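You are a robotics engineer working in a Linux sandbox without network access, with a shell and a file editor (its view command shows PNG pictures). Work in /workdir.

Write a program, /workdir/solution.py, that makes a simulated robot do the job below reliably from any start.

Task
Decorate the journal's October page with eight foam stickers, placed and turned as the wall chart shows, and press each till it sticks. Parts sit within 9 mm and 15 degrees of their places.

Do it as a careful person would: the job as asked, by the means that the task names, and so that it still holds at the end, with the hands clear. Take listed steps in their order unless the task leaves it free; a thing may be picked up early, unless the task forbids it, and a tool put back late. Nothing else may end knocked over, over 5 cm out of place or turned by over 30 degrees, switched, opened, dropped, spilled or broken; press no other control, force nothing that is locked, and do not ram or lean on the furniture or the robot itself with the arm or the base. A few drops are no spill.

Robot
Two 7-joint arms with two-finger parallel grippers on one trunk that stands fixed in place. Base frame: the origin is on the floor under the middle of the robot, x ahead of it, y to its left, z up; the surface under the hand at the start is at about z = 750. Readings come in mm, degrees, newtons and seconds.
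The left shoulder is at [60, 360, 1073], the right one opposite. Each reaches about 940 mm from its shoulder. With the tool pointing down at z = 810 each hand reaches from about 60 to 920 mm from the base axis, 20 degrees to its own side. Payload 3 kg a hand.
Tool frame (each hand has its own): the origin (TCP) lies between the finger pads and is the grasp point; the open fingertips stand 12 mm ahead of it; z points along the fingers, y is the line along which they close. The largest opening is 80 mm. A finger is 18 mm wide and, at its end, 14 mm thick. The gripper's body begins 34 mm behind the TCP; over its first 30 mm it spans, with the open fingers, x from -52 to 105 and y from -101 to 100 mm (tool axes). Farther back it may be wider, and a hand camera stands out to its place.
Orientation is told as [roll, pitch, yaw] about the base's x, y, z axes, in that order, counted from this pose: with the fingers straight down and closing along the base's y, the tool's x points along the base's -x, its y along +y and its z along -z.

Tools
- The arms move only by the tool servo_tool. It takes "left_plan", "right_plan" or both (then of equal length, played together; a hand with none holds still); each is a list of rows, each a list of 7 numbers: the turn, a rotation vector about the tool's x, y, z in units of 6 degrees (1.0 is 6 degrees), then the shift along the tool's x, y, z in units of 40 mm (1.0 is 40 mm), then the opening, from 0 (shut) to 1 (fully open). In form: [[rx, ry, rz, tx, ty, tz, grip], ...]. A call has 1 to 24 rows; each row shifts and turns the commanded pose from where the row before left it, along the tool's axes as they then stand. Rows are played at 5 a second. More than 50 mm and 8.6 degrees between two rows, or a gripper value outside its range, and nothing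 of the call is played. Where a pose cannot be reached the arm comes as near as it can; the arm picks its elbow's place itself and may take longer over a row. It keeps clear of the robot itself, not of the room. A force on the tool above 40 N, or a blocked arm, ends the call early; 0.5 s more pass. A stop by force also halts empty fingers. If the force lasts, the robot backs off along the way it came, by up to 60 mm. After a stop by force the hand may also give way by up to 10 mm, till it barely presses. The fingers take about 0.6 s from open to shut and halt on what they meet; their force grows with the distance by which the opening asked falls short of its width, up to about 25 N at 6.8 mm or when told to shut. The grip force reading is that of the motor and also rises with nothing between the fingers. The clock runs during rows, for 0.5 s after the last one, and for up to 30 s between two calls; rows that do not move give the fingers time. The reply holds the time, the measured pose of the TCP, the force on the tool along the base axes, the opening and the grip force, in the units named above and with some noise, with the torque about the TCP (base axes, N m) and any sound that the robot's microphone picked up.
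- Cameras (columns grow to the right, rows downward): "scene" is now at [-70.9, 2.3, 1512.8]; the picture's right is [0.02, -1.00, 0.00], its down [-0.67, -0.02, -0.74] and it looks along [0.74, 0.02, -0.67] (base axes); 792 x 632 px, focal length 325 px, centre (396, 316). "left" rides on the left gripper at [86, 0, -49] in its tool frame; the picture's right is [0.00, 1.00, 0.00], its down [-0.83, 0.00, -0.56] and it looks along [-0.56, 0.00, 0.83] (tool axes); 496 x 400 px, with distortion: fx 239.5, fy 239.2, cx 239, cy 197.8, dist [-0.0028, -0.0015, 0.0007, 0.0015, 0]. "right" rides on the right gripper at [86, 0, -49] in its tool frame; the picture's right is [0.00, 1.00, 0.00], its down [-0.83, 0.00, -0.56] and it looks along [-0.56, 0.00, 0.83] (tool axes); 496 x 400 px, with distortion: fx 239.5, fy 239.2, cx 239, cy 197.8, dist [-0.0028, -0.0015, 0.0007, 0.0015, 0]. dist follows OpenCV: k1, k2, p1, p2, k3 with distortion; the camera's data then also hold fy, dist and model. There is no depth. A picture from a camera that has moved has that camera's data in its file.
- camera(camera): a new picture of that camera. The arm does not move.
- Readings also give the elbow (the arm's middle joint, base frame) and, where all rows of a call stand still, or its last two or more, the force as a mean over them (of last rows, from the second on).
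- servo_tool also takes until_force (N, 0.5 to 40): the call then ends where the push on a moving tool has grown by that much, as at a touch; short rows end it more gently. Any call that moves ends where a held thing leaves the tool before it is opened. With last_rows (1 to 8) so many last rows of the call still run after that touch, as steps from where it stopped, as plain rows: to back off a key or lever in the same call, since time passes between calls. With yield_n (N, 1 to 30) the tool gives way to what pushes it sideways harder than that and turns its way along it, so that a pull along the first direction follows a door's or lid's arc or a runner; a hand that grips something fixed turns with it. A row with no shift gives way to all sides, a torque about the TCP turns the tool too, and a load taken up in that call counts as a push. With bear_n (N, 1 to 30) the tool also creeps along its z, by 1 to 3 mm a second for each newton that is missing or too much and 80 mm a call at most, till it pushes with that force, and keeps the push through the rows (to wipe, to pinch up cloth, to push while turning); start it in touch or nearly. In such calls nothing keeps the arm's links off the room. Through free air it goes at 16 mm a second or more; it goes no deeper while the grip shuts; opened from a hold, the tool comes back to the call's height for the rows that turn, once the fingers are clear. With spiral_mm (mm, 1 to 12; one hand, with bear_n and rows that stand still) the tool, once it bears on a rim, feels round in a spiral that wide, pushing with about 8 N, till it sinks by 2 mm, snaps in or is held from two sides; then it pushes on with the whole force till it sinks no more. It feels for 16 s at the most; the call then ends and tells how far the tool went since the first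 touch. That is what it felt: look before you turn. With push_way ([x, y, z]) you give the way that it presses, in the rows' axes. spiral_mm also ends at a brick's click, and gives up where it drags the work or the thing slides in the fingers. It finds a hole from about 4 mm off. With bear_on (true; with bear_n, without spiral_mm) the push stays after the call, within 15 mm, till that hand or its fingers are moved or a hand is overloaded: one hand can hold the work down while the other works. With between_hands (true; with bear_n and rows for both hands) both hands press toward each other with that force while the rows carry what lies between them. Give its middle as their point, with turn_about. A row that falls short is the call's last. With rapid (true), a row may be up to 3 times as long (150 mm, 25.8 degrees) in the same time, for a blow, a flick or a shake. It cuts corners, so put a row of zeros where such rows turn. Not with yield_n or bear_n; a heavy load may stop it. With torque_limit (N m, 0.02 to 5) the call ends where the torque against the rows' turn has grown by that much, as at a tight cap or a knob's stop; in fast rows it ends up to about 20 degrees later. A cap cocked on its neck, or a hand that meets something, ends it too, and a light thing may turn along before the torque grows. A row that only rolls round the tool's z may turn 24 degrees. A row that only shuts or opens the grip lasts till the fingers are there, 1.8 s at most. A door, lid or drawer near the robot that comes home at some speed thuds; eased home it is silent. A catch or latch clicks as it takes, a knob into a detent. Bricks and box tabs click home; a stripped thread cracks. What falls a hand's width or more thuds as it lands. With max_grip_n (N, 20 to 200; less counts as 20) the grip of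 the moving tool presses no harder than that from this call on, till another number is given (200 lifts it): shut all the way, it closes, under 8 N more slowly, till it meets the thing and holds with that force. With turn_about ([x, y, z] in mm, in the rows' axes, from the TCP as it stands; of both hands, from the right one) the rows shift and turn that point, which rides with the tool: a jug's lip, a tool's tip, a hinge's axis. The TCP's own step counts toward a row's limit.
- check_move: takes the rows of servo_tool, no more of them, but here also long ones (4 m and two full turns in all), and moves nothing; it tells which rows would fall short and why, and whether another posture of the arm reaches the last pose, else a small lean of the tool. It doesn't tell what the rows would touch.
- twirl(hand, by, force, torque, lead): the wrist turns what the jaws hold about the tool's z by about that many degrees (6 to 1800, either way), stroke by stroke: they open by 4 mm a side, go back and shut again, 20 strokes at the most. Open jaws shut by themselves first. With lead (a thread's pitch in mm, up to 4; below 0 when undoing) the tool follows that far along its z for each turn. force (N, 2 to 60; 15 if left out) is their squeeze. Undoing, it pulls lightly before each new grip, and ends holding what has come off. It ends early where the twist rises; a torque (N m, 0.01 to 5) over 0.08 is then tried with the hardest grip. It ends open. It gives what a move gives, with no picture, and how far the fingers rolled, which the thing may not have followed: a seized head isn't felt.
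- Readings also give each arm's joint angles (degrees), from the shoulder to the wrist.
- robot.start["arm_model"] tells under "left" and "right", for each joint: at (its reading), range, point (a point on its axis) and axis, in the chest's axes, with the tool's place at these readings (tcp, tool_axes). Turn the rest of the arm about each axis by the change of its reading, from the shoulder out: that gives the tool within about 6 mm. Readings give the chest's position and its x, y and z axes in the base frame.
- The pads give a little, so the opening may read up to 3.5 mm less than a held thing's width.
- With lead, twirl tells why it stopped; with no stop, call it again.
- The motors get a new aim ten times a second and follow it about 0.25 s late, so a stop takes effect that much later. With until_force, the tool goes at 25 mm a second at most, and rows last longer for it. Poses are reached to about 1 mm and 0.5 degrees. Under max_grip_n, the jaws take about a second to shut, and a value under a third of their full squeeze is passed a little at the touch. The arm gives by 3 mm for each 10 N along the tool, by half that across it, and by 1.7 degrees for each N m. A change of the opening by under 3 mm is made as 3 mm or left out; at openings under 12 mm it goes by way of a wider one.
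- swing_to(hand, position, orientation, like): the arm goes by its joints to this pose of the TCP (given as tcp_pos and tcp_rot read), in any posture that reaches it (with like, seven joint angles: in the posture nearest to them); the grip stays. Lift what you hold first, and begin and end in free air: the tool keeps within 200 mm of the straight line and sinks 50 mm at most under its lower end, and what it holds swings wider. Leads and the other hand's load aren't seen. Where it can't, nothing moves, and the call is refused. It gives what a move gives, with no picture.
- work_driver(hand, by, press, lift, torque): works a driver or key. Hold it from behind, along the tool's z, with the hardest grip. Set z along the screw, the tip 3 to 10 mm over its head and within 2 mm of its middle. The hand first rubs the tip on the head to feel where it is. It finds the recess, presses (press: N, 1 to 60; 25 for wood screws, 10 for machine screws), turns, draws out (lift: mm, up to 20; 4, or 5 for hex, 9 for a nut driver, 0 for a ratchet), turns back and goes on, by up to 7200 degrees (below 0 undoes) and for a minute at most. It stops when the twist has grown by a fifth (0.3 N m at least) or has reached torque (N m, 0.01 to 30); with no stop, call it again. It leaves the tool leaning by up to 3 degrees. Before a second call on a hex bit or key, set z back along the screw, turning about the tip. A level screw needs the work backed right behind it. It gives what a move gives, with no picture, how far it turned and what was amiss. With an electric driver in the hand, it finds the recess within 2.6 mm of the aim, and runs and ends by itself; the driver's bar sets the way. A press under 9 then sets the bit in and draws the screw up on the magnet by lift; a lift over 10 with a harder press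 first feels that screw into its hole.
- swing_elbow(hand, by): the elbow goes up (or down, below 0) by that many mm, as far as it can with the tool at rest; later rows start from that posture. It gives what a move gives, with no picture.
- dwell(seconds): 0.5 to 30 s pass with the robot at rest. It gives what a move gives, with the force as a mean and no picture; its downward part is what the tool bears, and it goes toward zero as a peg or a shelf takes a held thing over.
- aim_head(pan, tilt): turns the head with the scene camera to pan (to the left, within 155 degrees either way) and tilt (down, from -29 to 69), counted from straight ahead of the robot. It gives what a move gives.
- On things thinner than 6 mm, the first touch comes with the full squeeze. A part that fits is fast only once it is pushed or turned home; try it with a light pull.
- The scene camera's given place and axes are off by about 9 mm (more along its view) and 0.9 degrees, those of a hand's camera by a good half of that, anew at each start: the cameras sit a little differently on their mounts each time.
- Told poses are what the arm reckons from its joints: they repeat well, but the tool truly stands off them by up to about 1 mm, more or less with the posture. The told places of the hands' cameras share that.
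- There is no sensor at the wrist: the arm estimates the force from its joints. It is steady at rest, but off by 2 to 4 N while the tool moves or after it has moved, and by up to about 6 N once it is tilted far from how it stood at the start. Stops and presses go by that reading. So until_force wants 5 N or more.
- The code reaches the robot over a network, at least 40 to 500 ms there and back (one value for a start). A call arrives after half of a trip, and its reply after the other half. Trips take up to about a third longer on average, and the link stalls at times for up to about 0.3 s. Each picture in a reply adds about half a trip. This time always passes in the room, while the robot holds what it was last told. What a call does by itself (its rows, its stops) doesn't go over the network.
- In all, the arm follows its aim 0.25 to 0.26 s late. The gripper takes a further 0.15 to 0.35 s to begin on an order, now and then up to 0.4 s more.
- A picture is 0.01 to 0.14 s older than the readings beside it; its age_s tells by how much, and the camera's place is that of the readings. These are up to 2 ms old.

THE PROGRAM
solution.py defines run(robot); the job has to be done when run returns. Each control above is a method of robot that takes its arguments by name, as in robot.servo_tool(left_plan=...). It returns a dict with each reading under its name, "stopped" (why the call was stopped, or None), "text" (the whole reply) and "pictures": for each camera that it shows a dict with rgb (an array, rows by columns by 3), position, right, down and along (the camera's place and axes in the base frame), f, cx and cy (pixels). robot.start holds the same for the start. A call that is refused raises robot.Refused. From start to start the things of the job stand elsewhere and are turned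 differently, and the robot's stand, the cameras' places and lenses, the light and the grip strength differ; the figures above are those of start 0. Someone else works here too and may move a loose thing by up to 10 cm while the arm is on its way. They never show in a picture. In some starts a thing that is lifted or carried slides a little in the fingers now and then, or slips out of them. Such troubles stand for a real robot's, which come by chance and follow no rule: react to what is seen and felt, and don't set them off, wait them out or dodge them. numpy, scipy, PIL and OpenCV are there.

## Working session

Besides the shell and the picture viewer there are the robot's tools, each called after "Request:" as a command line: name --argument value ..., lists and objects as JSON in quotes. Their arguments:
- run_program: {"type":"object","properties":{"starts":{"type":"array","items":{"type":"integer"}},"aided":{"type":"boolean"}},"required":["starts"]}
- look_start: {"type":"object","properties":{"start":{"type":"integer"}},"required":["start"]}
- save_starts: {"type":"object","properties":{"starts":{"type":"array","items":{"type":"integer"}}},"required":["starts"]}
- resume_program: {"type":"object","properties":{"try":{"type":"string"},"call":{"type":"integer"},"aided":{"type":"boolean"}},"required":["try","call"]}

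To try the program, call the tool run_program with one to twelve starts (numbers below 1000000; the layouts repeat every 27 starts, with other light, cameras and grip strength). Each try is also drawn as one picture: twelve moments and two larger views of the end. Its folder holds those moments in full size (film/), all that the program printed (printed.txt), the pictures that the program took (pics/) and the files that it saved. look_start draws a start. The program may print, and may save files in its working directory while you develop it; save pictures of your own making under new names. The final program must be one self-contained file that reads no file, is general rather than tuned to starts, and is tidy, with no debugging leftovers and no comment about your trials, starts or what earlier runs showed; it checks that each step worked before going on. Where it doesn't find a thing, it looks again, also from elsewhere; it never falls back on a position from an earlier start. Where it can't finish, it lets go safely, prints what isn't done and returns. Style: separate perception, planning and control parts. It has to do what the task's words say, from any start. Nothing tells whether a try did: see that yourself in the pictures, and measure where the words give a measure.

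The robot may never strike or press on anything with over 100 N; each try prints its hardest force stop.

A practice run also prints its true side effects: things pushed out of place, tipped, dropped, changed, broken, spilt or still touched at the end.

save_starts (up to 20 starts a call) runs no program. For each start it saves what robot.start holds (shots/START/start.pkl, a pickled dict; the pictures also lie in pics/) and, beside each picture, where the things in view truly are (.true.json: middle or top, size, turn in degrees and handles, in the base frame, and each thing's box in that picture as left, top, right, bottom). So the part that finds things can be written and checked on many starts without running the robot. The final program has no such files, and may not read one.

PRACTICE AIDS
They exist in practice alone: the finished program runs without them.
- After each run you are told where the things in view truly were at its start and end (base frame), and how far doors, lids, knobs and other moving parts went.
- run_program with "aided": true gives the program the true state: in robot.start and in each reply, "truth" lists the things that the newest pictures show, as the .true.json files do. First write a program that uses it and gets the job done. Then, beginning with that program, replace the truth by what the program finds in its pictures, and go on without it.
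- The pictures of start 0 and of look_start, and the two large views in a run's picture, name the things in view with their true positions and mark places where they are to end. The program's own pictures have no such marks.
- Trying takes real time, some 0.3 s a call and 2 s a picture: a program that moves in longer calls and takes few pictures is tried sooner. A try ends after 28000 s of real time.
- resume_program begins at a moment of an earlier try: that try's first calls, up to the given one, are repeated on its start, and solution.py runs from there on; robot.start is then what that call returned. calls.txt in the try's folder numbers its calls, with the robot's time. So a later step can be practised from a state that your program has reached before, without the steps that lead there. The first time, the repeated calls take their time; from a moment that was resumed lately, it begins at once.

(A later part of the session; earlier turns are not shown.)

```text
truly, at the start (base frame, mm): foam ice cream sticker middle [848.0, -97.0, 780.0], turned -99.0 degrees; foam donut sticker middle [730.0, -22.0, 780.0], turned -99.0 degrees; foam ice lolly sticker middle [789.0, -31.0, 780.0], turned -99.0 degrees; foam macaron sticker middle [856.0, -41.0, 780.0], turned -99.0 degrees; foam cupcake sticker middle [713.0, -133.0, 780.0], turned -99.0 degrees; foam cheesecake sticker middle [781.0, -86.0, 780.0], turned -99.0 degrees; foam chocolate cake sticker middle [772.0, -142.0, 780.0], turned -99.0 degrees; foam strawberry sticker middle [721.0, -78.0, 780.0], turned -99.0 degrees; magenta gel pen cap middle [658.0, 103.0, 885.0], turned 67.0 degrees; pink highlighter cap middle [675.0, 135.0, 866.0], turned 77.0 degrees; grey fineliner cap middle [704.0, 147.0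, 879.0], turned 170.0 degrees; black fineliner cap middle [669.0, 79.0, 879.0], turned 64.0 degrees; thermal printer power switch middle [625.0, -299.0, 805.0], slid to 0.0 (shut 0.0, open 10.0); blue fineliner cap middle [693.0, 68.0, 879.0], turned 82.0 degrees; mint highlighter cap middle [728.0, 125.0, 866.0], turned 119.0 degrees; print key middle [627.0, -280.0, 802.0], slid to -0.0 (shut 0.0, open 2.0)
truly, at the end (base frame, mm): foam ice cream sticker middle [834.0, 19.0, 752.0], turned 47.0 degrees; foam donut sticker middle [756.0, -99.0, 762.0], turned -48.0 degrees; foam ice lolly sticker middle [757.0, -5.0, 762.0], turned -99.0 degrees; foam macaron sticker middle [616.0, 182.0, 759.0], turned -86.0 degrees; foam cupcake sticker middle [529.0, 275.0, 759.0], turned -69.0 degrees; foam cheesecake sticker middle [782.0, -86.0, 780.0], turned -99.0 degrees; foam chocolate cake sticker middle [773.0, -142.0, 780.0], turned -99.0 degrees; foam strawberry sticker middle [722.0, -78.0, 780.0], turned -99.0 degrees; cupcake sticker middle [558.0, 548.0, 762.0], turned -94.0 degrees; donut sticker middle [606.0, 541.0, 759.0], turned -94.0 degrees; cheesecake sticker middle [557.0, 518.0, 762.0], turned -94.0 degrees; clear sticker sheet middle [618.0, 510.0, 758.0], turned -94.0 degrees; washi tape roll middle [535.0, 618.0, 757.0], turned -20.0 degrees; chocolate cake sticker middle [646.0, 540.0, 757.0], turned -94.0 degrees; sticker pack middle [633.0, 509.0, 757.0], turned -94.0 degrees; sticker book cover middle [570.0, 495.0, 757.0], turned to -0.0 degrees (shut 0.0, open 175.0)
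truly, parts that move: thermal printer power switch slides from 0 (shut) to 10 (open) mm: 0 at the start, 0 to 0 on the way, 0 at the end; print key slides from 0 (shut) to 2 (open) mm: -0 at the start, -0 to -0 on the way, -0 at the end; thermal printer design dial turns from -45 (shut) to 45 (open) degrees: -0 at the start, -0 to -0 on the way, -0 at the end; thermal printer lid turns from 0 (shut) to 105 (open) degrees: -0 at the start, -0 to -0 on the way, -0 at the end; sticker sheet fold turns from 0 (shut) to 70 (open) degrees: 0 at the start, 0 to 0 on the way, 0 at the end; sticker pack end flap turns from 0 (shut) to 178 (open) degrees: -0 at the start, -0 to -0 on the way, -0 at the end; sticker sheet fold turns from 0 (shut) to 70 (open) degrees: -0 at the start, -0 to -0 on the way, 0 at the end; sticker sheet fold turns from 0 (shut) to 70 (open) degrees: 0 at the start, 0 to 0 on the way, 0 at the end

start 1128: the program ran to its end; ended at 1258 s after 625 calls; force stops 0; side effects: none; picture: runs/029_start1128/film.png
truly, at the start (base frame, mm): foam ice cream sticker middle [823.0, -7.0, 780.0], turned -87.0 degrees; foam donut sticker middle [691.0, 41.0, 780.0], turned -87.0 degrees; foam ice lolly sticker middle [751.0, 45.0, 780.0], turned -87.0 degrees; foam macaron sticker middle [819.0, 48.0, 780.0], turned -87.0 degrees; foam cupcake sticker middle [697.0, -70.0, 780.0], turned -87.0 degrees; foam cheesecake sticker middle [754.0, -11.0, 780.0], turned -87.0 degrees; foam chocolate cake sticker middle [757.0, -67.0, 780.0], turned -87.0 degrees; foam strawberry sticker middle [694.0, -15.0, 780.0], turned -87.0 degrees; thermal printer power switch middle [625.0, -249.0, 805.0], slid to 0.0 (shut 0.0, open 10.0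); print key middle [627.0, -230.0, 802.0], slid to -0.0 (shut 0.0, open 2.0); thermal printer design dial middle [629.0, -202.0, 807.0], turned to -0.0 degrees (shut -45.0, open 45.0); thermal printer lid middle [699.0, -230.0, 805.0], turned to -0.0 degrees (shut 0.0, open 105.0); thermal printer middle [642.0, -230.0, 778.0], turned -90.0 degrees; magenta gel pen cap middle [658.0, 153.0, 885.0], turned 67.0 degrees; pink highlighter cap middle [675.0, 185.0, 866.0], turned 77.0 degrees; grey fineliner cap middle [704.0, 197.0, 879.0], turned 170.0 degrees
truly, at the end (base frame, mm): foam ice cream sticker middle [485.0, 66.0, 754.0], turned -125.0 degrees; foam donut sticker middle [516.0, 76.0, 752.0], turned -56.0 degrees; foam ice lolly sticker middle [752.0, 43.0, 780.0], turned -86.0 degrees; foam macaron sticker middle [731.0, -55.0, 762.0], turned 39.0 degrees; foam cupcake sticker middle [700.0, -73.0, 780.0], turned -86.0 degrees; foam cheesecake sticker middle [659.0, -3.0, 752.0], turned -29.0 degrees; foam chocolate cake sticker middle [760.0, -69.0, 780.0], turned -86.0 degrees; foam strawberry sticker middle [777.0, 44.0, 773.0], turned -77.0 degrees; cheesecake sticker middle [557.0, 568.0, 762.0], turned -94.0 degrees; sticker sheet fold middle [572.0, 563.0, 761.0], turned to 0.0 degrees (shut 0.0, open 70.0); cupcake sticker middle [558.0, 598.0, 762.0], turned -94.0 degrees; donut sticker middle [606.0, 591.0, 759.0], turned -94.0 degrees; macaron sticker middle [562.0, 529.0, 761.0], turned -91.0 degrees; clear sticker sheet middle [618.0, 560.0, 758.0], turned -94.0 degrees; sticker book cover middle [570.0, 545.0, 757.0], turned to -0.0 degrees (shut 0.0, open 175.0); ice cream sticker middle [617.0, 536.0, 758.0], turned -94.0 degrees
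truly, parts that move: thermal printer power switch slides from 0 (shut) to 10 (open) mm: 0 at the start, 0 to 0 on the way, 0 at the end; print key slides from 0 (shut) to 2 (open) mm: -0 at the start, -0 to -0 on the way, -0 at the end; thermal printer design dial turns from -45 (shut) to 45 (open) degrees: -0 at the start, -0 to -0 on the way, -0 at the end; thermal printer lid turns from 0 (shut) to 105 (open) degrees: -0 at the start, -0 to -0 on the way, -0 at the end; sticker sheet fold turns from 0 (shut) to 70 (open) degrees: 0 at the start, 0 to 0 on the way, 0 at the end; sticker pack end flap turns from 0 (shut) to 178 (open) degrees: -0 at the start, -0 to -0 on the way, -0 at the end; sticker sheet fold turns from 0 (shut) to 70 (open) degrees: 0 at the start, 0 to 0 on the way, 0 at the end; sticker sheet fold turns from 0 (shut) to 70 (open) degrees: -0 at the start, -0 to -0 on the way, -0 at the end

start 1110: the program ran to its end; ended at 996 s after 412 calls; force stops 0; side effects: none; picture: runs/029_start1110/film.png
truly, at the start (base frame, mm): foam ice cream sticker middle [881.0, -170.0, 780.0], turned -90.0 degrees; foam donut sticker middle [752.0, -115.0, 780.0], turned -90.0 degrees; foam ice lolly sticker middle [812.0, -114.0, 780.0], turned -90.0 degrees; foam macaron sticker middle [880.0, -114.0, 780.0], turned -90.0 degrees; foam cupcake sticker middle [753.0, -227.0, 780.0], turned -90.0 degrees; foam cheesecake sticker middle [813.0, -170.0, 780.0], turned -90.0 degrees; foam chocolate cake sticker middle [813.0, -226.0, 780.0], turned -90.0 degrees; foam strawberry sticker middle [753.0, -171.0, 780.0], turned -90.0 degrees; grey fineliner cap middle [704.0, 47.0, 879.0], turned 170.0 degrees; magenta gel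 pen cap middle [658.0, 3.0, 885.0], turned 67.0 degrees; pink highlighter cap middle [675.0, 35.0, 866.0], turned 77.0 degrees; mint highlighter cap middle [728.0, 25.0, 866.0], turned 119.0 degrees; black fineliner cap middle [669.0, -21.0, 879.0], turned 64.0 degrees; blue fineliner cap middle [693.0, -32.0, 879.0], turned 82.0 degrees; lilac highlighter cap middle [724.0, -15.0, 866.0], turned 78.0 degrees; thermal printer power switch middle [625.0, -399.0, 805.0], slid to 0.0 (shut 0.0, open 10.0)
truly, at the end (base frame, mm): foam ice cream sticker middle [520.0, -25.0, 765.0], turned 53.0 degrees; foam donut sticker middle [791.0, -224.0, 771.0], turned -85.0 degrees; foam ice lolly sticker middle [776.0, -162.0, 762.0], turned -156.0 degrees; foam macaron sticker middle [881.0, -114.0, 780.0], turned -90.0 degrees; foam cupcake sticker middle [529.0, 177.0, 759.0], turned -72.0 degrees; foam cheesecake sticker middle [524.0, 132.0, 759.0], turned -89.0 degrees; foam chocolate cake sticker middle [813.0, -226.0, 780.0], turned -90.0 degrees; foam strawberry sticker middle [753.0, -171.0, 780.0], turned -90.0 degrees; blue star sticker middle [598.0, 573.0, 750.0], turned -97.0 degrees; star sticker sheet middle [600.0, 590.0, 750.0], turned -97.0 degrees; washi tape roll middle [535.0, 518.0, 757.0], turned -20.0 degrees; red star sticker middle [637.0, 568.0, 750.0], turned -97.0 degrees; thermal printer power switch middle [625.0, -399.0, 805.0], slid to 0.0 (shut 0.0, open 10.0); cupcake sticker middle [558.0, 448.0, 762.0], turned -94.0 degrees; print key middle [627.0, -380.0, 802.0], slid to -0.0 (shut 0.0, open 2.0); donut sticker middle [606.0, 441.0, 759.0], turned -94.0 degrees
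truly, parts that move: thermal printer power switch slides from 0 (shut) to 10 (open) mm: 0 at the start, 0 to 0 on the way, 0 at the end; thermal printer design dial turns from -45 (shut) to 45 (open) degrees: -0 at the start, -0 to -0 on the way, -0 at the end; print key slides from 0 (shut) to 2 (open) mm: -0 at the start, -0 to -0 on the way, -0 at the end; thermal printer lid turns from 0 (shut) to 105 (open) degrees: -0 at the start, -0 to -0 on the way, -0 at the end; tracker page fold turns from 0 (shut) to 60 (open) degrees: -0.6 at the start, -0.7 to -0.6 on the way, -0.7 at the end; tracker page fold turns from 0 (shut) to 60 (open) degrees: 0 at the start, 0 to 0 on the way, 0 at the end; tracker page fold turns from 0 (shut) to 60 (open) degrees: 0 at the start, 0 to 0 on the way, 0 at the end; october page turns from 0 (shut) to 178 (open) degrees: -0 at the start, -0 to -0 on the way, -0 at the end

start 1112: the program ran to its end; ended at 1002 s after 468 calls; force stops 0; side effects: none; picture: runs/029_start1112/film.png
truly, at the start (base frame, mm): foam ice cream sticker middle [818.0, -172.0, 780.0], turned -90.0 degrees; foam donut sticker middle [690.0, -116.0, 780.0], turned -90.0 degrees; foam ice lolly sticker middle [750.0, -116.0, 780.0], turned -90.0 degrees; foam macaron sticker middle [818.0, -116.0, 780.0], turned -90.0 degrees; foam cupcake sticker middle [690.0, -228.0, 780.0], turned -90.0 degrees; foam cheesecake sticker middle [750.0, -172.0, 780.0], turned -90.0 degrees; foam chocolate cake sticker middle [750.0, -228.0, 780.0], turned -90.0 degrees; foam strawberry sticker middle [690.0, -172.0, 780.0], turned -90.0 degrees; grey fineliner cap middle [704.0, 47.0, 879.0], turned 170.0 degrees; pink highlighter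 cap middle [675.0, 35.0, 866.0], turned 77.0 degrees; magenta gel pen cap middle [658.0, 3.0, 885.0], turned 67.0 degrees; mint highlighter cap middle [728.0, 25.0, 866.0], turned 119.0 degrees; black fineliner cap middle [669.0, -21.0, 879.0], turned 64.0 degrees; blue fineliner cap middle [693.0, -32.0, 879.0], turned 82.0 degrees; lilac highlighter cap middle [724.0, -15.0, 866.0], turned 78.0 degrees; grey fineliner middle [703.0, 38.0, 824.0], turned 170.0 degrees
truly, at the end (base frame, mm): 
truly, parts that move: thermal printer design dial turns from -45 (shut) to 45 (open) degrees: -0 at the start, -0 to -0 on the way, -0 at the end; print key slides from 0 (shut) to 2 (open) mm: -0 at the start, -0 to -0 on the way, -0 at the end; thermal printer power switch slides from 0 (shut) to 10 (open) mm: 0 at the start, 0 to 0 on the way, 0 at the end; thermal printer lid turns from 0 (shut) to 105 (open) degrees: -0 at the start, -0 to -0 on the way, -0 at the end; tracker page fold turns from 0 (shut) to 60 (open) degrees: -0.6 at the start, -0.7 to -0.6 on the way, -0.7 at the end; tracker page fold turns from 0 (shut) to 60 (open) degrees: 0 at the start, 0 to 0 on the way, 0 at the end; tracker page fold turns from 0 (shut) to 60 (open) degrees: 0 at the start, 0 to 0 on the way, 0 at the end; tracker page turns from 0 (shut) to 124 (open) degrees: -0.3 at the start, -0.7 to -0.3 on the way, -0.7 at the end

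start 1119: the program ran to its end; ended at 1090 s after 535 calls; force stops 0; side effects: none; picture: runs/029_start1119/film.png
truly, at the start (base frame, mm): foam ice cream sticker middle [817.0, -30.0, 780.0], turned -93.0 degrees; foam donut sticker middle [692.0, 32.0, 780.0], turned -93.0 degrees; foam ice lolly sticker middle [752.0, 29.0, 780.0], turned -93.0 degrees; foam macaron sticker middle [820.0, 26.0, 780.0], turned -93.0 degrees; foam cupcake sticker middle [686.0, -79.0, 780.0], turned -93.0 degrees; foam cheesecake sticker middle [749.0, -27.0, 780.0], turned -93.0 degrees; foam chocolate cake sticker middle [746.0, -83.0, 780.0], turned -93.0 degrees; foam strawberry sticker middle [689.0, -24.0, 780.0], turned -93.0 degrees; thermal printer design dial middle [629.0, -202.0, 807.0], turned to -0.0 degrees (shut -45.0, open 45.0); print key middle [627.0, -230.0, 802.0], slid to -0.0 (shut 0.0, open 2.0); thermal printer power switch middle [625.0, -249.0, 805.0], slid to 0.0 (shut 0.0, open 10.0); thermal printer lid middle [699.0, -230.0, 805.0], turned to -0.0 degrees (shut 0.0, open 105.0); thermal printer middle [642.0, -230.0, 778.0], turned -90.0 degrees; magenta gel pen cap middle [658.0, 153.0, 885.0], turned 67.0 degrees; pink highlighter cap middle [675.0, 185.0, 866.0], turned 77.0 degrees; grey fineliner cap middle [704.0, 197.0, 879.0], turned 170.0 degrees
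truly, at the end (base frame, mm): foam ice cream sticker middle [678.0, 319.0, 759.0], turned -80.0 degrees; foam donut sticker middle [889.0, 20.0, 752.0], turned 21.0 degrees; foam ice lolly sticker middle [752.0, 29.0, 780.0], turned -93.0 degrees; foam macaron sticker middle [612.0, 229.0, 759.0], turned -90.0 degrees; foam cupcake sticker middle [776.0, -24.0, 762.0], turned -33.0 degrees; foam cheesecake sticker middle [749.0, -26.0, 780.0], turned -93.0 degrees; foam chocolate cake sticker middle [712.0, -41.0, 762.0], turned -11.0 degrees; foam strawberry sticker middle [689.0, -24.0, 780.0], turned -93.0 degrees; cheesecake sticker middle [557.0, 568.0, 762.0], turned -94.0 degrees; sticker pack end flap middle [535.0, 566.0, 764.0], turned to -0.0 degrees (shut 0.0, open 178.0); cupcake sticker middle [558.0, 598.0, 762.0], turned -94.0 degrees; donut sticker middle [606.0, 591.0, 759.0], turned -94.0 degrees; macaron sticker middle [563.0, 529.0, 761.0], turned -91.0 degrees; sticker book cover middle [570.0, 545.0, 757.0], turned to -0.0 degrees (shut 0.0, open 175.0); ice cream sticker middle [617.0, 536.0, 758.0], turned -94.0 degrees; sticker pack middle [633.0, 559.0, 757.0], turned -94.0 degrees
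truly, parts that move: thermal printer design dial turns from -45 (shut) to 45 (open) degrees: -0 at the start, -0 to -0 on the way, -0 at the end; print key slides from 0 (shut) to 2 (open) mm: -0 at the start, -0 to -0 on the way, -0 at the end; thermal printer power switch slides from 0 (shut) to 10 (open) mm: 0 at the start, 0 to 0 on the way, 0 at the end; thermal printer lid turns from 0 (shut) to 105 (open) degrees: -0 at the start, -0 to -0 on the way, -0 at the end; sticker sheet fold turns from 0 (shut) to 70 (open) degrees: 0 at the start, 0 to 0 on the way, -0 at the end; sticker pack end flap turns from 0 (shut) to 178 (open) degrees: -0 at the start, -0 to -0 on the way, -0 at the end; sticker sheet fold turns from 0 (shut) to 70 (open) degrees: 0 at the start, 0 to 0 on the way, 0 at the end; sticker sheet fold turns from 0 (shut) to 70 (open) degrees: -0 at the start, -0 to -0 on the way, -0 at the end

start 1123: the program ran to its end; ended at 1102 s after 481 calls; force stops 0; side effects: none; picture: runs/029_start1123/film.png
truly, at the start (base frame, mm): foam ice cream sticker middle [821.0, -43.0, 780.0], turned -93.0 degrees; foam donut sticker middle [696.0, 19.0, 780.0], turned -93.0 degrees; foam ice lolly sticker middle [756.0, 16.0, 780.0], turned -93.0 degrees; foam macaron sticker middle [824.0, 13.0, 780.0], turned -93.0 degrees; foam cupcake sticker middle [690.0, -93.0, 780.0], turned -93.0 degrees; foam cheesecake sticker middle [753.0, -40.0, 780.0], turned -93.0 degrees; foam chocolate cake sticker middle [750.0, -96.0, 780.0], turned -93.0 degrees; foam strawberry sticker middle [693.0, -37.0, 780.0], turned -93.0 degrees; magenta gel pen cap middle [658.0, 153.0, 885.0], turned 67.0 degrees; pink highlighter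 cap middle [675.0, 185.0, 866.0], turned 77.0 degrees; grey fineliner cap middle [704.0, 197.0, 879.0], turned 170.0 degrees; black fineliner cap middle [669.0, 129.0, 879.0], turned 64.0 degrees; blue fineliner cap middle [693.0, 118.0, 879.0], turned 82.0 degrees; mint highlighter cap middle [728.0, 175.0, 866.0], turned 119.0 degrees; lilac highlighter cap middle [724.0, 135.0, 866.0], turned 78.0 degrees; magenta gel pen middle [668.0, 154.0, 827.0], turned 67.0 degrees
truly, at the end (base frame, mm): foam ice cream sticker middle [438.0, 62.0, 765.0], turned 51.0 degrees; foam donut sticker middle [687.0, 275.0, 759.0], turned -93.0 degrees; foam ice lolly sticker middle [756.0, 16.0, 780.0], turned -93.0 degrees; foam macaron sticker middle [779.0, -97.0, 762.0], turned -97.0 degrees; foam cupcake sticker middle [691.0, -93.0, 780.0], turned -93.0 degrees; foam cheesecake sticker middle [524.0, 281.0, 759.0], turned -89.0 degrees; foam strawberry sticker middle [693.0, -37.0, 780.0], turned -93.0 degrees; cheesecake sticker middle [557.0, 568.0, 762.0], turned -94.0 degrees; sticker sheet fold middle [572.0, 563.0, 761.0], turned to 0.0 degrees (shut 0.0, open 70.0); sticker pack end flap middle [535.0, 566.0, 764.0], turned to -0.0 degrees (shut 0.0, open 178.0); cupcake sticker middle [558.0, 598.0, 762.0], turned -94.0 degrees; sticker sheet fold middle [541.0, 565.0, 762.0], turned to -0.0 degrees (shut 0.0, open 70.0); cherry sticker middle [536.0, 556.0, 763.0], turned -94.0 degrees; donut sticker middle [606.0, 591.0, 759.0], turned -94.0 degrees; macaron sticker middle [563.0, 529.0, 761.0], turned -91.0 degrees; clear sticker sheet middle [618.0, 560.0, 758.0], turned -94.0 degrees
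truly, parts that move: thermal printer power switch slides from 0 (shut) to 10 (open) mm: 0 at the start, 0 to 0 on the way, 0 at the end; thermal printer design dial turns from -45 (shut) to 45 (open) degrees: -0 at the start, -0 to -0 on the way, -0 at the end; print key slides from 0 (shut) to 2 (open) mm: -0 at the start, -0 to -0 on the way, -0 at the end; sticker sheet fold turns from 0 (shut) to 70 (open) degrees: 0 at the start, 0 to 0 on the way, 0 at the end; sticker pack end flap turns from 0 (shut) to 178 (open) degrees: -0 at the start, -0 to -0 on the way, -0 at the end; sticker sheet fold turns from 0 (shut) to 70 (open) degrees: -0 at the start, -0 to -0 on the way, -0 at the end; sticker book cover turns from 0 (shut) to 175 (open) degrees: -0 at the start, -0 to -0 on the way, -0 at the end; thermal printer lid turns from 0 (shut) to 105 (open) degrees: -0 at the start, -0 to -0 on the way, -0 at the end

start 1125: the program ran to its end; ended at 1095 s after 512 calls; force stops 0; side effects: none; picture: runs/029_start1125/film.png
truly, at the start (base frame, mm): foam ice cream sticker middle [865.0, -82.0, 780.0], turned -86.0 degrees; foam donut sticker middle [732.0, -36.0, 780.0], turned -86.0 degrees; foam ice lolly sticker middle [792.0, -32.0, 780.0], turned -86.0 degrees; foam macaron sticker middle [860.0, -26.0, 780.0], turned -86.0 degrees; foam cupcake sticker middle [741.0, -148.0, 780.0], turned -86.0 degrees; foam cheesecake sticker middle [797.0, -87.0, 780.0], turned -86.0 degrees; foam chocolate cake sticker middle [801.0, -143.0, 780.0], turned -86.0 degrees; foam strawberry sticker middle [737.0, -92.0, 780.0], turned -86.0 degrees; magenta gel pen cap middle [658.0, 103.0, 885.0], turned 67.0 degrees; pink highlighter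 cap middle [675.0, 135.0, 866.0], turned 77.0 degrees; thermal printer design dial middle [629.0, -252.0, 807.0], turned to -0.0 degrees (shut -45.0, open 45.0); grey fineliner cap middle [704.0, 147.0, 879.0], turned 170.0 degrees; thermal printer power switch middle [625.0, -299.0, 805.0], slid to 0.0 (shut 0.0, open 10.0); print key middle [627.0, -280.0, 802.0], slid to -0.0 (shut 0.0, open 2.0); black fineliner cap middle [669.0, 79.0, 879.0], turned 64.0 degrees; thermal printer lid middle [699.0, -280.0, 805.0], turned to -0.0 degrees (shut 0.0, open 105.0)
truly, at the end (base frame, mm): foam ice cream sticker middle [763.0, -19.0, 772.0], turned -113.0 degrees; foam donut sticker middle [732.0, -36.0, 780.0], turned -85.0 degrees; foam ice lolly sticker middle [796.0, -30.0, 780.0], turned -85.0 degrees; foam macaron sticker middle [767.0, -61.0, 762.0], turned -80.0 degrees; foam cupcake sticker middle [758.0, -40.0, 773.0], turned -164.0 degrees; foam cheesecake sticker middle [799.0, -87.0, 780.0], turned -85.0 degrees; foam chocolate cake sticker middle [532.0, 183.0, 759.0], turned -108.0 degrees; foam strawberry sticker middle [776.0, -59.0, 766.0], turned 102.0 degrees; cupcake sticker middle [558.0, 548.0, 762.0], turned -94.0 degrees; donut sticker middle [606.0, 541.0, 759.0], turned -94.0 degrees; cheesecake sticker middle [557.0, 518.0, 762.0], turned -94.0 degrees; washi tape roll middle [535.0, 618.0, 757.0], turned -20.0 degrees; clear sticker sheet middle [618.0, 510.0, 758.0], turned -94.0 degrees; chocolate cake sticker middle [646.0, 540.0, 757.0], turned -94.0 degrees; sticker pack middle [633.0, 509.0, 757.0], turned -94.0 degrees; sticker book cover middle [570.0, 495.0, 757.0], turned to -0.0 degrees (shut 0.0, open 175.0)
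truly, parts that move: thermal printer design dial turns from -45 (shut) to 45 (open) degrees: -0 at the start, -0 to -0 on the way, -0 at the end; thermal printer power switch slides from 0 (shut) to 10 (open) mm: 0 at the start, 0 to 0 on the way, 0 at the end; print key slides from 0 (shut) to 2 (open) mm: -0 at the start, -0 to -0 on the way, -0 at the end; thermal printer lid turns from 0 (shut) to 105 (open) degrees: -0 at the start, -0 to -0 on the way, -0 at the end; sticker sheet fold turns from 0 (shut) to 70 (open) degrees: 0 at the start, 0 to 0 on the way, 0 at the end; sticker pack end flap turns from 0 (shut) to 178 (open) degrees: -0 at the start, -0 to -0 on the way, -0 at the end; sticker sheet fold turns from 0 (shut) to 70 (open) degrees: -0 at the start, -0 to -0 on the way, -0 at the end; sticker sheet fold turns from 0 (shut) to 70 (open) degrees: 0 at the start, 0 to 0 on the way, -0 at the end

start 1131: the program ran to its end; ended at 1114 s after 575 calls; force stops 0; side effects: none; picture: runs/029_start1131/film.png
truly, at the start (base frame, mm): foam ice cream sticker middle [880.0, -180.0, 780.0], turned -88.0 degrees; foam donut sticker middle [749.0, -130.0, 780.0], turned -88.0 degrees; foam ice lolly sticker middle [809.0, -127.0, 780.0], turned -88.0 degrees; foam macaron sticker middle [877.0, -124.0, 780.0], turned -88.0 degrees; foam cupcake sticker middle [754.0, -241.0, 780.0], turned -88.0 degrees; foam cheesecake sticker middle [811.0, -183.0, 780.0], turned -88.0 degrees; foam chocolate cake sticker middle [814.0, -239.0, 780.0], turned -88.0 degrees; foam strawberry sticker middle [751.0, -186.0, 780.0], turned -88.0 degrees; grey fineliner cap middle [754.0, 47.0, 879.0], turned 170.0 degrees; pink highlighter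 cap middle [725.0, 35.0, 866.0], turned 77.0 degrees; magenta gel pen cap middle [708.0, 3.0, 885.0], turned 67.0 degrees; black fineliner cap middle [719.0, -21.0, 879.0], turned 64.0 degrees; mint highlighter cap middle [778.0, 25.0, 866.0], turned 119.0 degrees; tracker page fold middle [656.0, 217.0, 764.0], turned to 0.0 degrees (shut 0.0, open 60.0); tracker page middle [656.0, 205.0, 761.0], turned to -0.3 degrees (shut 0.0, open 124.0); striped planet sticker middle [571.0, 229.0, 766.0], turned -90.0 degrees
truly, at the end (base frame, mm): foam ice cream sticker middle [730.0, 169.0, 759.0], turned -80.0 degrees; foam donut sticker middle [740.0, 124.0, 759.0], turned -84.0 degrees; foam ice lolly sticker middle [594.0, 112.0, 759.0], turned -110.0 degrees; foam macaron sticker middle [877.0, -124.0, 780.0], turned -88.0 degrees; foam cupcake sticker middle [580.0, 177.0, 759.0], turned -71.0 degrees; foam cheesecake sticker middle [811.0, -183.0, 780.0], turned -89.0 degrees; foam chocolate cake sticker middle [814.0, -238.0, 780.0], turned -88.0 degrees; foam strawberry sticker middle [627.0, 181.0, 759.0], turned -89.0 degrees; washi tape roll middle [585.0, 518.0, 757.0], turned -20.0 degrees; star sticker sheet middle [650.0, 590.0, 750.0], turned -97.0 degrees; cupcake sticker middle [608.0, 448.0, 762.0], turned -94.0 degrees; thermal printer power switch middle [675.0, -399.0, 805.0], slid to 0.0 (shut 0.0, open 10.0); donut sticker middle [656.0, 441.0, 759.0], turned -94.0 degrees; cheesecake sticker middle [607.0, 418.0, 762.0], turned -94.0 degrees; print key middle [677.0, -380.0, 802.0], slid to -0.0 (shut 0.0, open 2.0); goals card middle [570.0, 715.0, 750.0], turned -85.0 degrees
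truly, parts that move: tracker page fold turns from 0 (shut) to 60 (open) degrees: 0 at the start, -0.6 to 0.2 on the way, 0.2 at the end; tracker page turns from 0 (shut) to 124 (open) degrees: -0.3 at the start, -1.2 to -0.3 on the way, -1.2 at the end; sticker pack end flap turns from 0 (shut) to 178 (open) degrees: -0 at the start, -0 to -0 on the way, -0 at the end; sticker sheet fold turns from 0 (shut) to 70 (open) degrees: -0 at the start, -0 to -0 on the way, -0 at the end; thermal printer power switch slides from 0 (shut) to 10 (open) mm: 0 at the start, 0 to 0 on the way, 0 at the end; print key slides from 0 (shut) to 2 (open) mm: -0 at the start, -0 to -0 on the way, -0 at the end; thermal printer design dial turns from -45 (shut) to 45 (open) degrees: -0 at the start, -0 to -0 on the way, -0 at the end; thermal printer lid turns from 0 (shut) to 105 (open) degrees: -0 at the start, -0 to -0 on the way, -0 at the end

start 1148: the program ran to its end; ended at 1177 s after 578 calls; force stops 0; side effects: none; picture: runs/029_start1148/film.png
truly, at the start (base frame, mm): foam ice cream sticker middle [851.0, 14.0, 780.0], turned -89.0 degrees; foam donut sticker middle [721.0, 67.0, 780.0], turned -89.0 degrees; foam ice lolly sticker middle [781.0, 68.0, 780.0], turned -89.0 degrees; foam macaron sticker middle [849.0, 69.0, 780.0], turned -89.0 degrees; foam cupcake sticker middle [724.0, -45.0, 780.0], turned -89.0 degrees; foam cheesecake sticker middle [783.0, 12.0, 780.0], turned -89.0 degrees; foam chocolate cake sticker middle [784.0, -44.0, 780.0], turned -89.0 degrees; foam strawberry sticker middle [723.0, 11.0, 780.0], turned -89.0 degrees; magenta gel pen cap middle [658.0, 203.0, 885.0], turned 67.0 degrees; pink highlighter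 cap middle [675.0, 235.0, 866.0], turned 77.0 degrees; black fineliner cap middle [669.0, 179.0, 879.0], turned 64.0 degrees; grey fineliner cap middle [704.0, 247.0, 879.0], turned 170.0 degrees; blue fineliner cap middle [693.0, 168.0, 879.0], turned 82.0 degrees; mint highlighter cap middle [728.0, 225.0, 866.0], turned 119.0 degrees; magenta gel pen middle [668.0, 204.0, 827.0], turned 67.0 degrees; thermal printer design dial middle [629.0, -152.0, 807.0], turned to -0.0 degrees (shut -45.0, open 45.0)
truly, at the end (base frame, mm): foam ice cream sticker middle [764.0, -88.0, 759.0], turned 21.0 degrees; foam donut sticker middle [722.0, 65.0, 780.0], turned -88.0 degrees; foam ice lolly sticker middle [782.0, 68.0, 780.0], turned -88.0 degrees; foam macaron sticker middle [822.0, -2.0, 762.0], turned -27.0 degrees; foam cupcake sticker middle [763.0, -28.0, 762.0], turned -79.0 degrees; foam cheesecake sticker middle [755.0, 32.0, 762.0], turned -93.0 degrees; foam chocolate cake sticker middle [759.0, 61.0, 762.0], turned -98.0 degrees; foam strawberry sticker middle [724.0, 2.0, 780.0], turned -87.0 degrees; macaron sticker middle [563.0, 579.0, 761.0], turned -91.0 degrees; ice cream sticker middle [617.0, 586.0, 758.0], turned -94.0 degrees; sticker book cover middle [570.0, 595.0, 757.0], turned to -0.0 degrees (shut 0.0, open 175.0); tracker page fold middle [606.0, 522.0, 759.0], turned to 0.9 degrees (shut 0.0, open 60.0); clear sticker sheet middle [618.0, 610.0, 758.0], turned -94.0 degrees; sticker book middle [570.0, 595.0, 753.0], turned -94.0 degrees; sticker pack middle [633.0, 609.0, 757.0], turned -94.0 degrees; cupcake sticker middle [558.0, 648.0, 762.0], turned -94.0 degrees
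truly, parts that move: thermal printer design dial turns from -45 (shut) to 45 (open) degrees: -0 at the start, -0 to -0 on the way, -0 at the end; sticker sheet fold turns from 0 (shut) to 70 (open) degrees: 0 at the start, 0 to 0 on the way, 0 at the end; sticker pack end flap turns from 0 (shut) to 178 (open) degrees: -0 at the start, -0 to -0 on the way, -0 at the end; sticker book cover turns from 0 (shut) to 175 (open) degrees: -0 at the start, -0 to -0 on the way, -0 at the end; sticker sheet fold turns from 0 (shut) to 70 (open) degrees: -0 at the start, -0 to -0 on the way, -0 at the end; tracker page fold turns from 0 (shut) to 60 (open) degrees: 0.9 at the start, 0.9 to 0.9 on the way, 0.9 at the end; thermal printer lid turns from 0 (shut) to 105 (open) degrees: -0 at the start, -0 to -0 on the way, -0 at the end; print key slides from 0 (shut) to 2 (open) mm: -0 at the start, -0 to -0 on the way, -0 at the end
```

```bash
cd /workdir; for d in runs/029_*; do echo "== $d"; cat $d/fin.txt; done
```

```text
== runs/029_start1107
ice cr t71 ([42, 101], 752, 0) FAIL no grip on it is within reach and clear of other things moves 1
macaro t140 ([55, 35], 773, 31) OK moves 2
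cupcak t241 ([-25, -4], 762, 0) OK moves 3
ice lo t391 ([-28, 67], 762, 0) FAIL it couldn't be brought to its place moves 6
donut t608 ([-16, -23], 762, 180) FAIL it couldn't be brought to its place moves 10
== runs/029_start1110
ice cr t85 ([56, -37], 774, 153) FAIL it wasn't found moves 3
donut t350 ([-15, -63], 772, 123) FAIL it wasn't found moves 1
cheese t499 None OK moves 2
cupcak t599 ([-28, 11], 762, 0) OK moves 5
ice lo t855 ([-30, 0], 762, 180) FAIL it wasn't found moves 1
== runs/029_start1112
ice cr t78 ([57, 12], 771, 37) OK moves 3
macaro t253 None FAIL no grip on it is within reach and clear of other things moves 1
strawb t336 None OK moves 6
cupcak t581 None FAIL it wasn't found moves 1
chocol t754 None FAIL it couldn't be brought to its place moves 7
== runs/029_start1116
ice cr t69 None FAIL it wasn't found moves 3
chocol t278 ([36, 8], 762, 0) OK moves 2
donut t381 ([-98, -28], 752, 180) OK moves 4
cheese t647 ([-56, -2], 784, 0) OK moves 2
ice lo t780 ([0, 114], 752, 180) FAIL no grip on it is within reach and clear of other things moves 1
== runs/029_start1117
ice cr t67 ([-117, -23], 752, 180) FAIL it wasn't found moves 3
cheese t301 ([0, -63], 784, 0) OK moves 3
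ice lo t442 ([-27, -27], 762, 180) FAIL it couldn't be brought to its place moves 10
cupcak t818 ([19, -13], 773, 54) OK moves 3
strawb t971 ([8, 38], 780, 0) OK moves 2
== runs/029_start1119
ice cr t59 ([26, -8], 778, 46) OK moves 5
donut t314 ([-95, -78], 752, 180) FAIL it wasn't found moves 2
macaro t444 ([71, -5], 780, 0) OK moves 5
chocol t655 ([-30, -24], 762, 180) FAIL it wasn't found moves 4
cupcak t876 ([33, -4], 762, 180) FAIL it wasn't found moves 3
== runs/029_start1121
ice cr t70 ([-34, -8], 778, 46) OK moves 4
strawb t259 ([-122, 30], 752, 180) OK moves 10
donut t719 ([-25, -43], 762, 0) FAIL it couldn't be brought to its place moves 10
ice lo t1175 ([-22, -16], 764, 12) FAIL it couldn't be brought to its place moves 7
chocol t1484 ([37, -38], 762, 0) FAIL it couldn't be brought to its place moves 10
== runs/029_start1123
ice cr t80 None FAIL it wasn't found moves 2
cheese t285 ([-52, 59], 784, 0) OK moves 3
macaro t433 ([31, -63], 762, 180) FAIL it wasn't found moves 3
chocol t696 ([-32, 61], 762, 0) FAIL it couldn't be brought to its place moves 6
donut t947 ([-58, 3], 784, 0) OK moves 3
== runs/029_start1125
ice cr t79 ([-27, 56], 774, 143) FAIL it wasn't found moves 3
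chocol t272 ([-20, -5], 762, 0) OK moves 2
cupcak t389 ([-31, 35], 774, 64) FAIL it wasn't found moves 4
macaro t591 ([-26, 21], 769, 40) FAIL it couldn't be brought to its place moves 6
strawb t834 ([-14, 23], 766, 180) FAIL it couldn't be brought to its place moves 6
== runs/029_start1128
ice cr t67 ([-23, 25], 762, 180) FAIL it wasn't found moves 4
cheese t262 ([-56, 14], 782, 10) FAIL it couldn't be brought to its place moves 7
strawb t564 ([31, 47], 773, 127) FAIL it wasn't found moves 3
macaro t759 ([-24, -47], 762, 180) FAIL it couldn't be brought to its place moves 10
donut t1087 ([-27, 19], 766, 180) FAIL it wasn't found moves 3
== runs/029_start1131
ice cr t74 ([-18, 29], 775, 36) OK moves 4
cupcak t261 ([-4, -62], 784, 0) OK moves 3
ice lo t408 ([-22, 37], 762, 0) FAIL it couldn't be brought to its place moves 10
strawb t832 ([31, -41], 762, 0) OK moves 3
donut t972 ([9, -34], 784, 0) OK moves 3
== runs/029_start1148
ice cr t63 ([-27, 17], 762, 180) FAIL it wasn't found moves 1
macaro t221 ([-25, -27], 762, 180) FAIL it wasn't found moves 3
cheese t404 ([-23, 16], 762, 180) FAIL it couldn't be brought to its place moves 6
chocol t750 ([-16, 47], 762, 180) FAIL it wasn't found moves 2
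cupcak t904 ([-32, -37], 762, 0) FAIL it couldn't be brought to its place moves 6
```

```bash
cd /workdir && cat dev/brief.py; python3 dev/brief.py runs/029_start1121/log.txt 'plan|!! pick|locate|feel_down|grip |STOP|!! transfer I' 760 1180 | cut -c1-200 | head -60
```

```text
import sys,re
# short log: plans, grips, failures
keep=('plan ','grip ','!!','STOP','grip_as_held','locate','last_look','confirm','hunt','press_down','note_rack')
pat=sys.argv[2] if len(sys.argv)>2 else None
t0,t1=(float(sys.argv[3]),float(sys.argv[4])) if len(sys.argv)>4 else (0,1e9)
for l in open(sys.argv[1]):
    t=float(l.split()[0])
    if not t0<=t<=t1: continue
    l=re.sub(r' +',' ',l.rstrip()); l=re.sub(r' elbow \[.*?\]','',l); l=l.replace('err(hand axes)','err')
    if (pat and re.search(pat,l)) or (not pat and any(k in l for k in keep)): print(l[:200])
 772.6 c381 locate donut -> (756.0 -23.2 761.5 1.2) off [352.91 1.48] TRUE (754.5 -23.6 764.0 1.0) tilt 0 err [-1.4 0.6] 0
 772.6 c381 plan [[6.07 left <x-1.4 y-0.5 yaw186 t8 d0.0 o32.3 w32.2 c2.7>] (543.2 310.3 761.0 89.7)]
 790.9 c389 feel_down [ 751.3 -23.8 770.6 -172.7 8. ] 28.00 4.50 -> True left pose [ 752.6 -23.8 775.1 -172.6 8. ] F [ 1.7 -0.6 -0.1] open 41.0 asked 41.3 sq 0.0 z1097
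 790.9 c389 !! pick Failure a finger came down on something
 810.8 c400 locate donut -> (756.6 -23.3 761.5 0.9) off [353.19 1.18] TRUE (754.5 -23.6 764.0 1.0) tilt 0 err [-2.1 0.1] -0
 810.8 c400 plan [[7.75 left <x-1.4 y-0.5 yaw6 t-8 d0.0 o32.3 w32.2 c2.8>] (543.2 310.3 761.0 -90.3)]
 830.9 c407 STOP stopped in row 3 (left hand): the force on the tool passed its limit a left pose [758.4 -24.8 775.2 5.8 -7.9] F [ 0.6 -0.4 -1.4] open 41.0 asked 41.3 sq 0.1 z1108
 834.1 c409 feel_down [758.2 -24.1 770.6 5.7 -8. ] 28.00 4.50 -> True left pose [758.9 -24.8 775.1 5.8 -7.9] F [-0.3 0.9 -1.2] open 41.0 asked 41.3 sq 0.0 z1108
 834.1 c409 !! pick Failure a finger came down on something
 853.9 c420 locate donut -> (755.8 -24.5 761.5 -1.4) off [354.12 1.12] TRUE (754.5 -23.6 764.0 1.0) tilt 0 err [ 1.2 -1. ] -2
 853.9 c420 plan [[7.99 left <x-1.4 y-0.6 yaw192 t8 d0.0 o32.8 w32.7 c3.0>] (543.2 310.3 761.0 59.7)]
 877.4 c429 feel_down [ 751.2 -24.1 770.6 -166.9 8. ] 28.00 4.50 -> True left pose [ 753. -24.2 774.9 -167. 8.2] F [ 1.5 -1. 0.7] open 41.9 asked 41.8 sq 0.1 z1096
 877.4 c429 !! pick Failure a finger came down on something
 896.9 c440 locate donut -> (756.7 -23.3 761.5 0.6) off [353.18 0.87] TRUE (754.5 -23.6 764.0 1.0) tilt 0 err [-2.1 0.3] -0
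 896.9 c440 plan [[12.14 left <x-1.4 y-0.6 yaw12 t-8 d0.0 o32.8 w32.7 c3.2>] (543.2 310.3 761.0 59.7)]
 916.5 c451 feel_down [758.4 -24.1 770.6 11.2 -8. ] 28.00 4.50 -> True left pose [759.2 -23.9 794.3 11.4 -8.1] F [0.6 1.2 0.5] open 41.8 asked 41.8 sq 0.0 z1122
 916.5 c451 !! pick Failure a finger came down on something
 937.3 c462 locate donut -> (756.1 -24.8 761.5 0.9) off [354.50 1.21] TRUE (754.5 -24.6 764.0 1.0) tilt 0 err [ 0.3 -1.6] -0
 940.9 c465 locate donut -> (756.4 -24.8 761.5 1.3) off [354.57 1.59] TRUE (754.5 -24.6 764.0 1.0) tilt 0 err [ 0.4 -1.9] 0
 940.9 c465 plan [[12.29 left <x-1.4 y-0.6 yaw192 t8 d0.0 o32.8 w32.7 c3.0>] (543.2 310.3 761.0 59.7)]
 968.5 c475 feel_down [ 751.4 -24.4 770.6 -166.9 8. ] 28.00 4.50 -> True left pose [ 751.4 -23.6 775. -166.9 8.1] F [ 0.3 0. -0.3] open 41.8 asked 41.8 sq 0.1 z1096
 968.5 c475 !! pick Failure a finger came down on something
 989.7 c487 locate donut -> (756.5 -23.4 761.5 0.6) off [353.21 0.89] TRUE (754.5 -24.6 764.0 1.0) tilt 0 err [-2.3 -0.7] -0
 989.7 c487 plan [[13.90 left <x-1.4 y-0.6 yaw12 t-8 d0.0 o32.8 w32.7 c3.2>] (543.2 310.3 761.0 59.7)]
1014.6 c496 feel_down [758. -24. 770.6 11.8 -8. ] 28.00 4.50 -> True left pose [759.2 -24.2 775. 11.8 -8. ] F [ 0.8 -1.3 -1.1] open 41.8 asked 41.8 sq 0.0 z1106
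1014.6 c496 !! pick Failure a finger came down on something
1036.1 c507 locate donut -> (756.0 -24.6 761.5 1.2) off [354.30 1.44] TRUE (754.5 -24.6 764.0 1.0) tilt 0 err [ 0.4 -1.4] 0
1036.1 c507 plan [[15.33 left <x-1.4 y-0.6 yaw192 t8 d0.0 o32.8 w32.7 c3.0>] (543.2 310.3 761.0 59.7)]
1062.6 c516 feel_down [ 751.5 -24.3 770.6 -166.3 8. ] 28.00 4.50 -> True left pose [ 751.9 -24.6 774.8 -166.1 7.9] F [2.3 1.2 0.2] open 41.8 asked 41.8 sq 0.1 z1093
1062.6 c516 !! pick Failure a finger came down on something
1082.2 c527 locate donut -> (756.6 -23.3 761.5 1.0) off [353.16 1.25] TRUE (754.5 -24.6 764.0 1.0) tilt 0 err [-2.3 -0.7] -0
1082.2 c527 plan [[17.13 left <x-1.4 y-0.6 yaw12 t-8 d0.0 o32.8 w32.7 c3.2>] (543.2 310.3 761.0 59.7)]
1106.2 c536 feel_down [758.3 -24. 770.6 11.3 -8. ] 28.00 4.50 -> True left pose [759.1 -24.4 775. 11.5 -7.7] F [ 0.8 -1. 0.2] open 41.8 asked 41.8 sq 0.1 z1105
1106.2 c536 !! pick Failure a finger came down on something
1127.2 c547 locate donut -> (755.9 -24.6 761.5 0.8) off [354.27 1.08] TRUE (754.5 -24.6 764.0 1.0) tilt 0 err [ 0.4 -1.3] -0
1127.2 c547 plan [[19.32 left <x-1.4 y-0.6 yaw192 t8 d0.0 o32.8 w32.7 c3.0>] (543.2 310.3 761.0 59.7)]
1153.5 c556 feel_down [ 751.5 -24.3 770.6 -166.6 8. ] 28.00 4.50 -> True left pose [ 752.6 -24.9 775.1 -166.6 8.1] F [ 2.7 0.9 -0.8] open 41.8 asked 41.8 sq 0.0 z1091
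1153.5 c556 !! pick Failure a finger came down on something
1173.1 c567 locate donut -> (756.5 -23.5 761.5 0.6) off [353.27 0.87] TRUE (754.5 -24.6 764.0 1.0) tilt 0 err [-2.2 -0.6] -0
1177.2 c570 locate ice lolly -> (781.5 66.8 782.0 21.2) off [236.44 21.46] TRUE (779.4 66.2 782.0 22.0) tilt 0 err [-2.2 -0.1] -1
1177.2 c570 plan [[-0.42 left <x0.4 y-2.0 yaw240 t0 d5.0 o35.6 w32.6 c-0.8>] (543.2 310.3 761.0 -0.3)]
```

```bash
cd /workdir && grep -n "STOP" runs/029_start1121/log.txt | grep -v "left the tool" | cut -c1-260 | grep -v "has grown" | head
```

```text
225: 830.9 c407         STOP stopped in row 3 (left hand): the force on the tool passed its limit a left pose [758.4 -24.8 775.2   5.8  -7.9] F [ 0.6 -0.4 -1.4] open 41.0 asked 41.3 sq 0.1 elbow [ 15  70  24  55 -34  53  49] z1108
```

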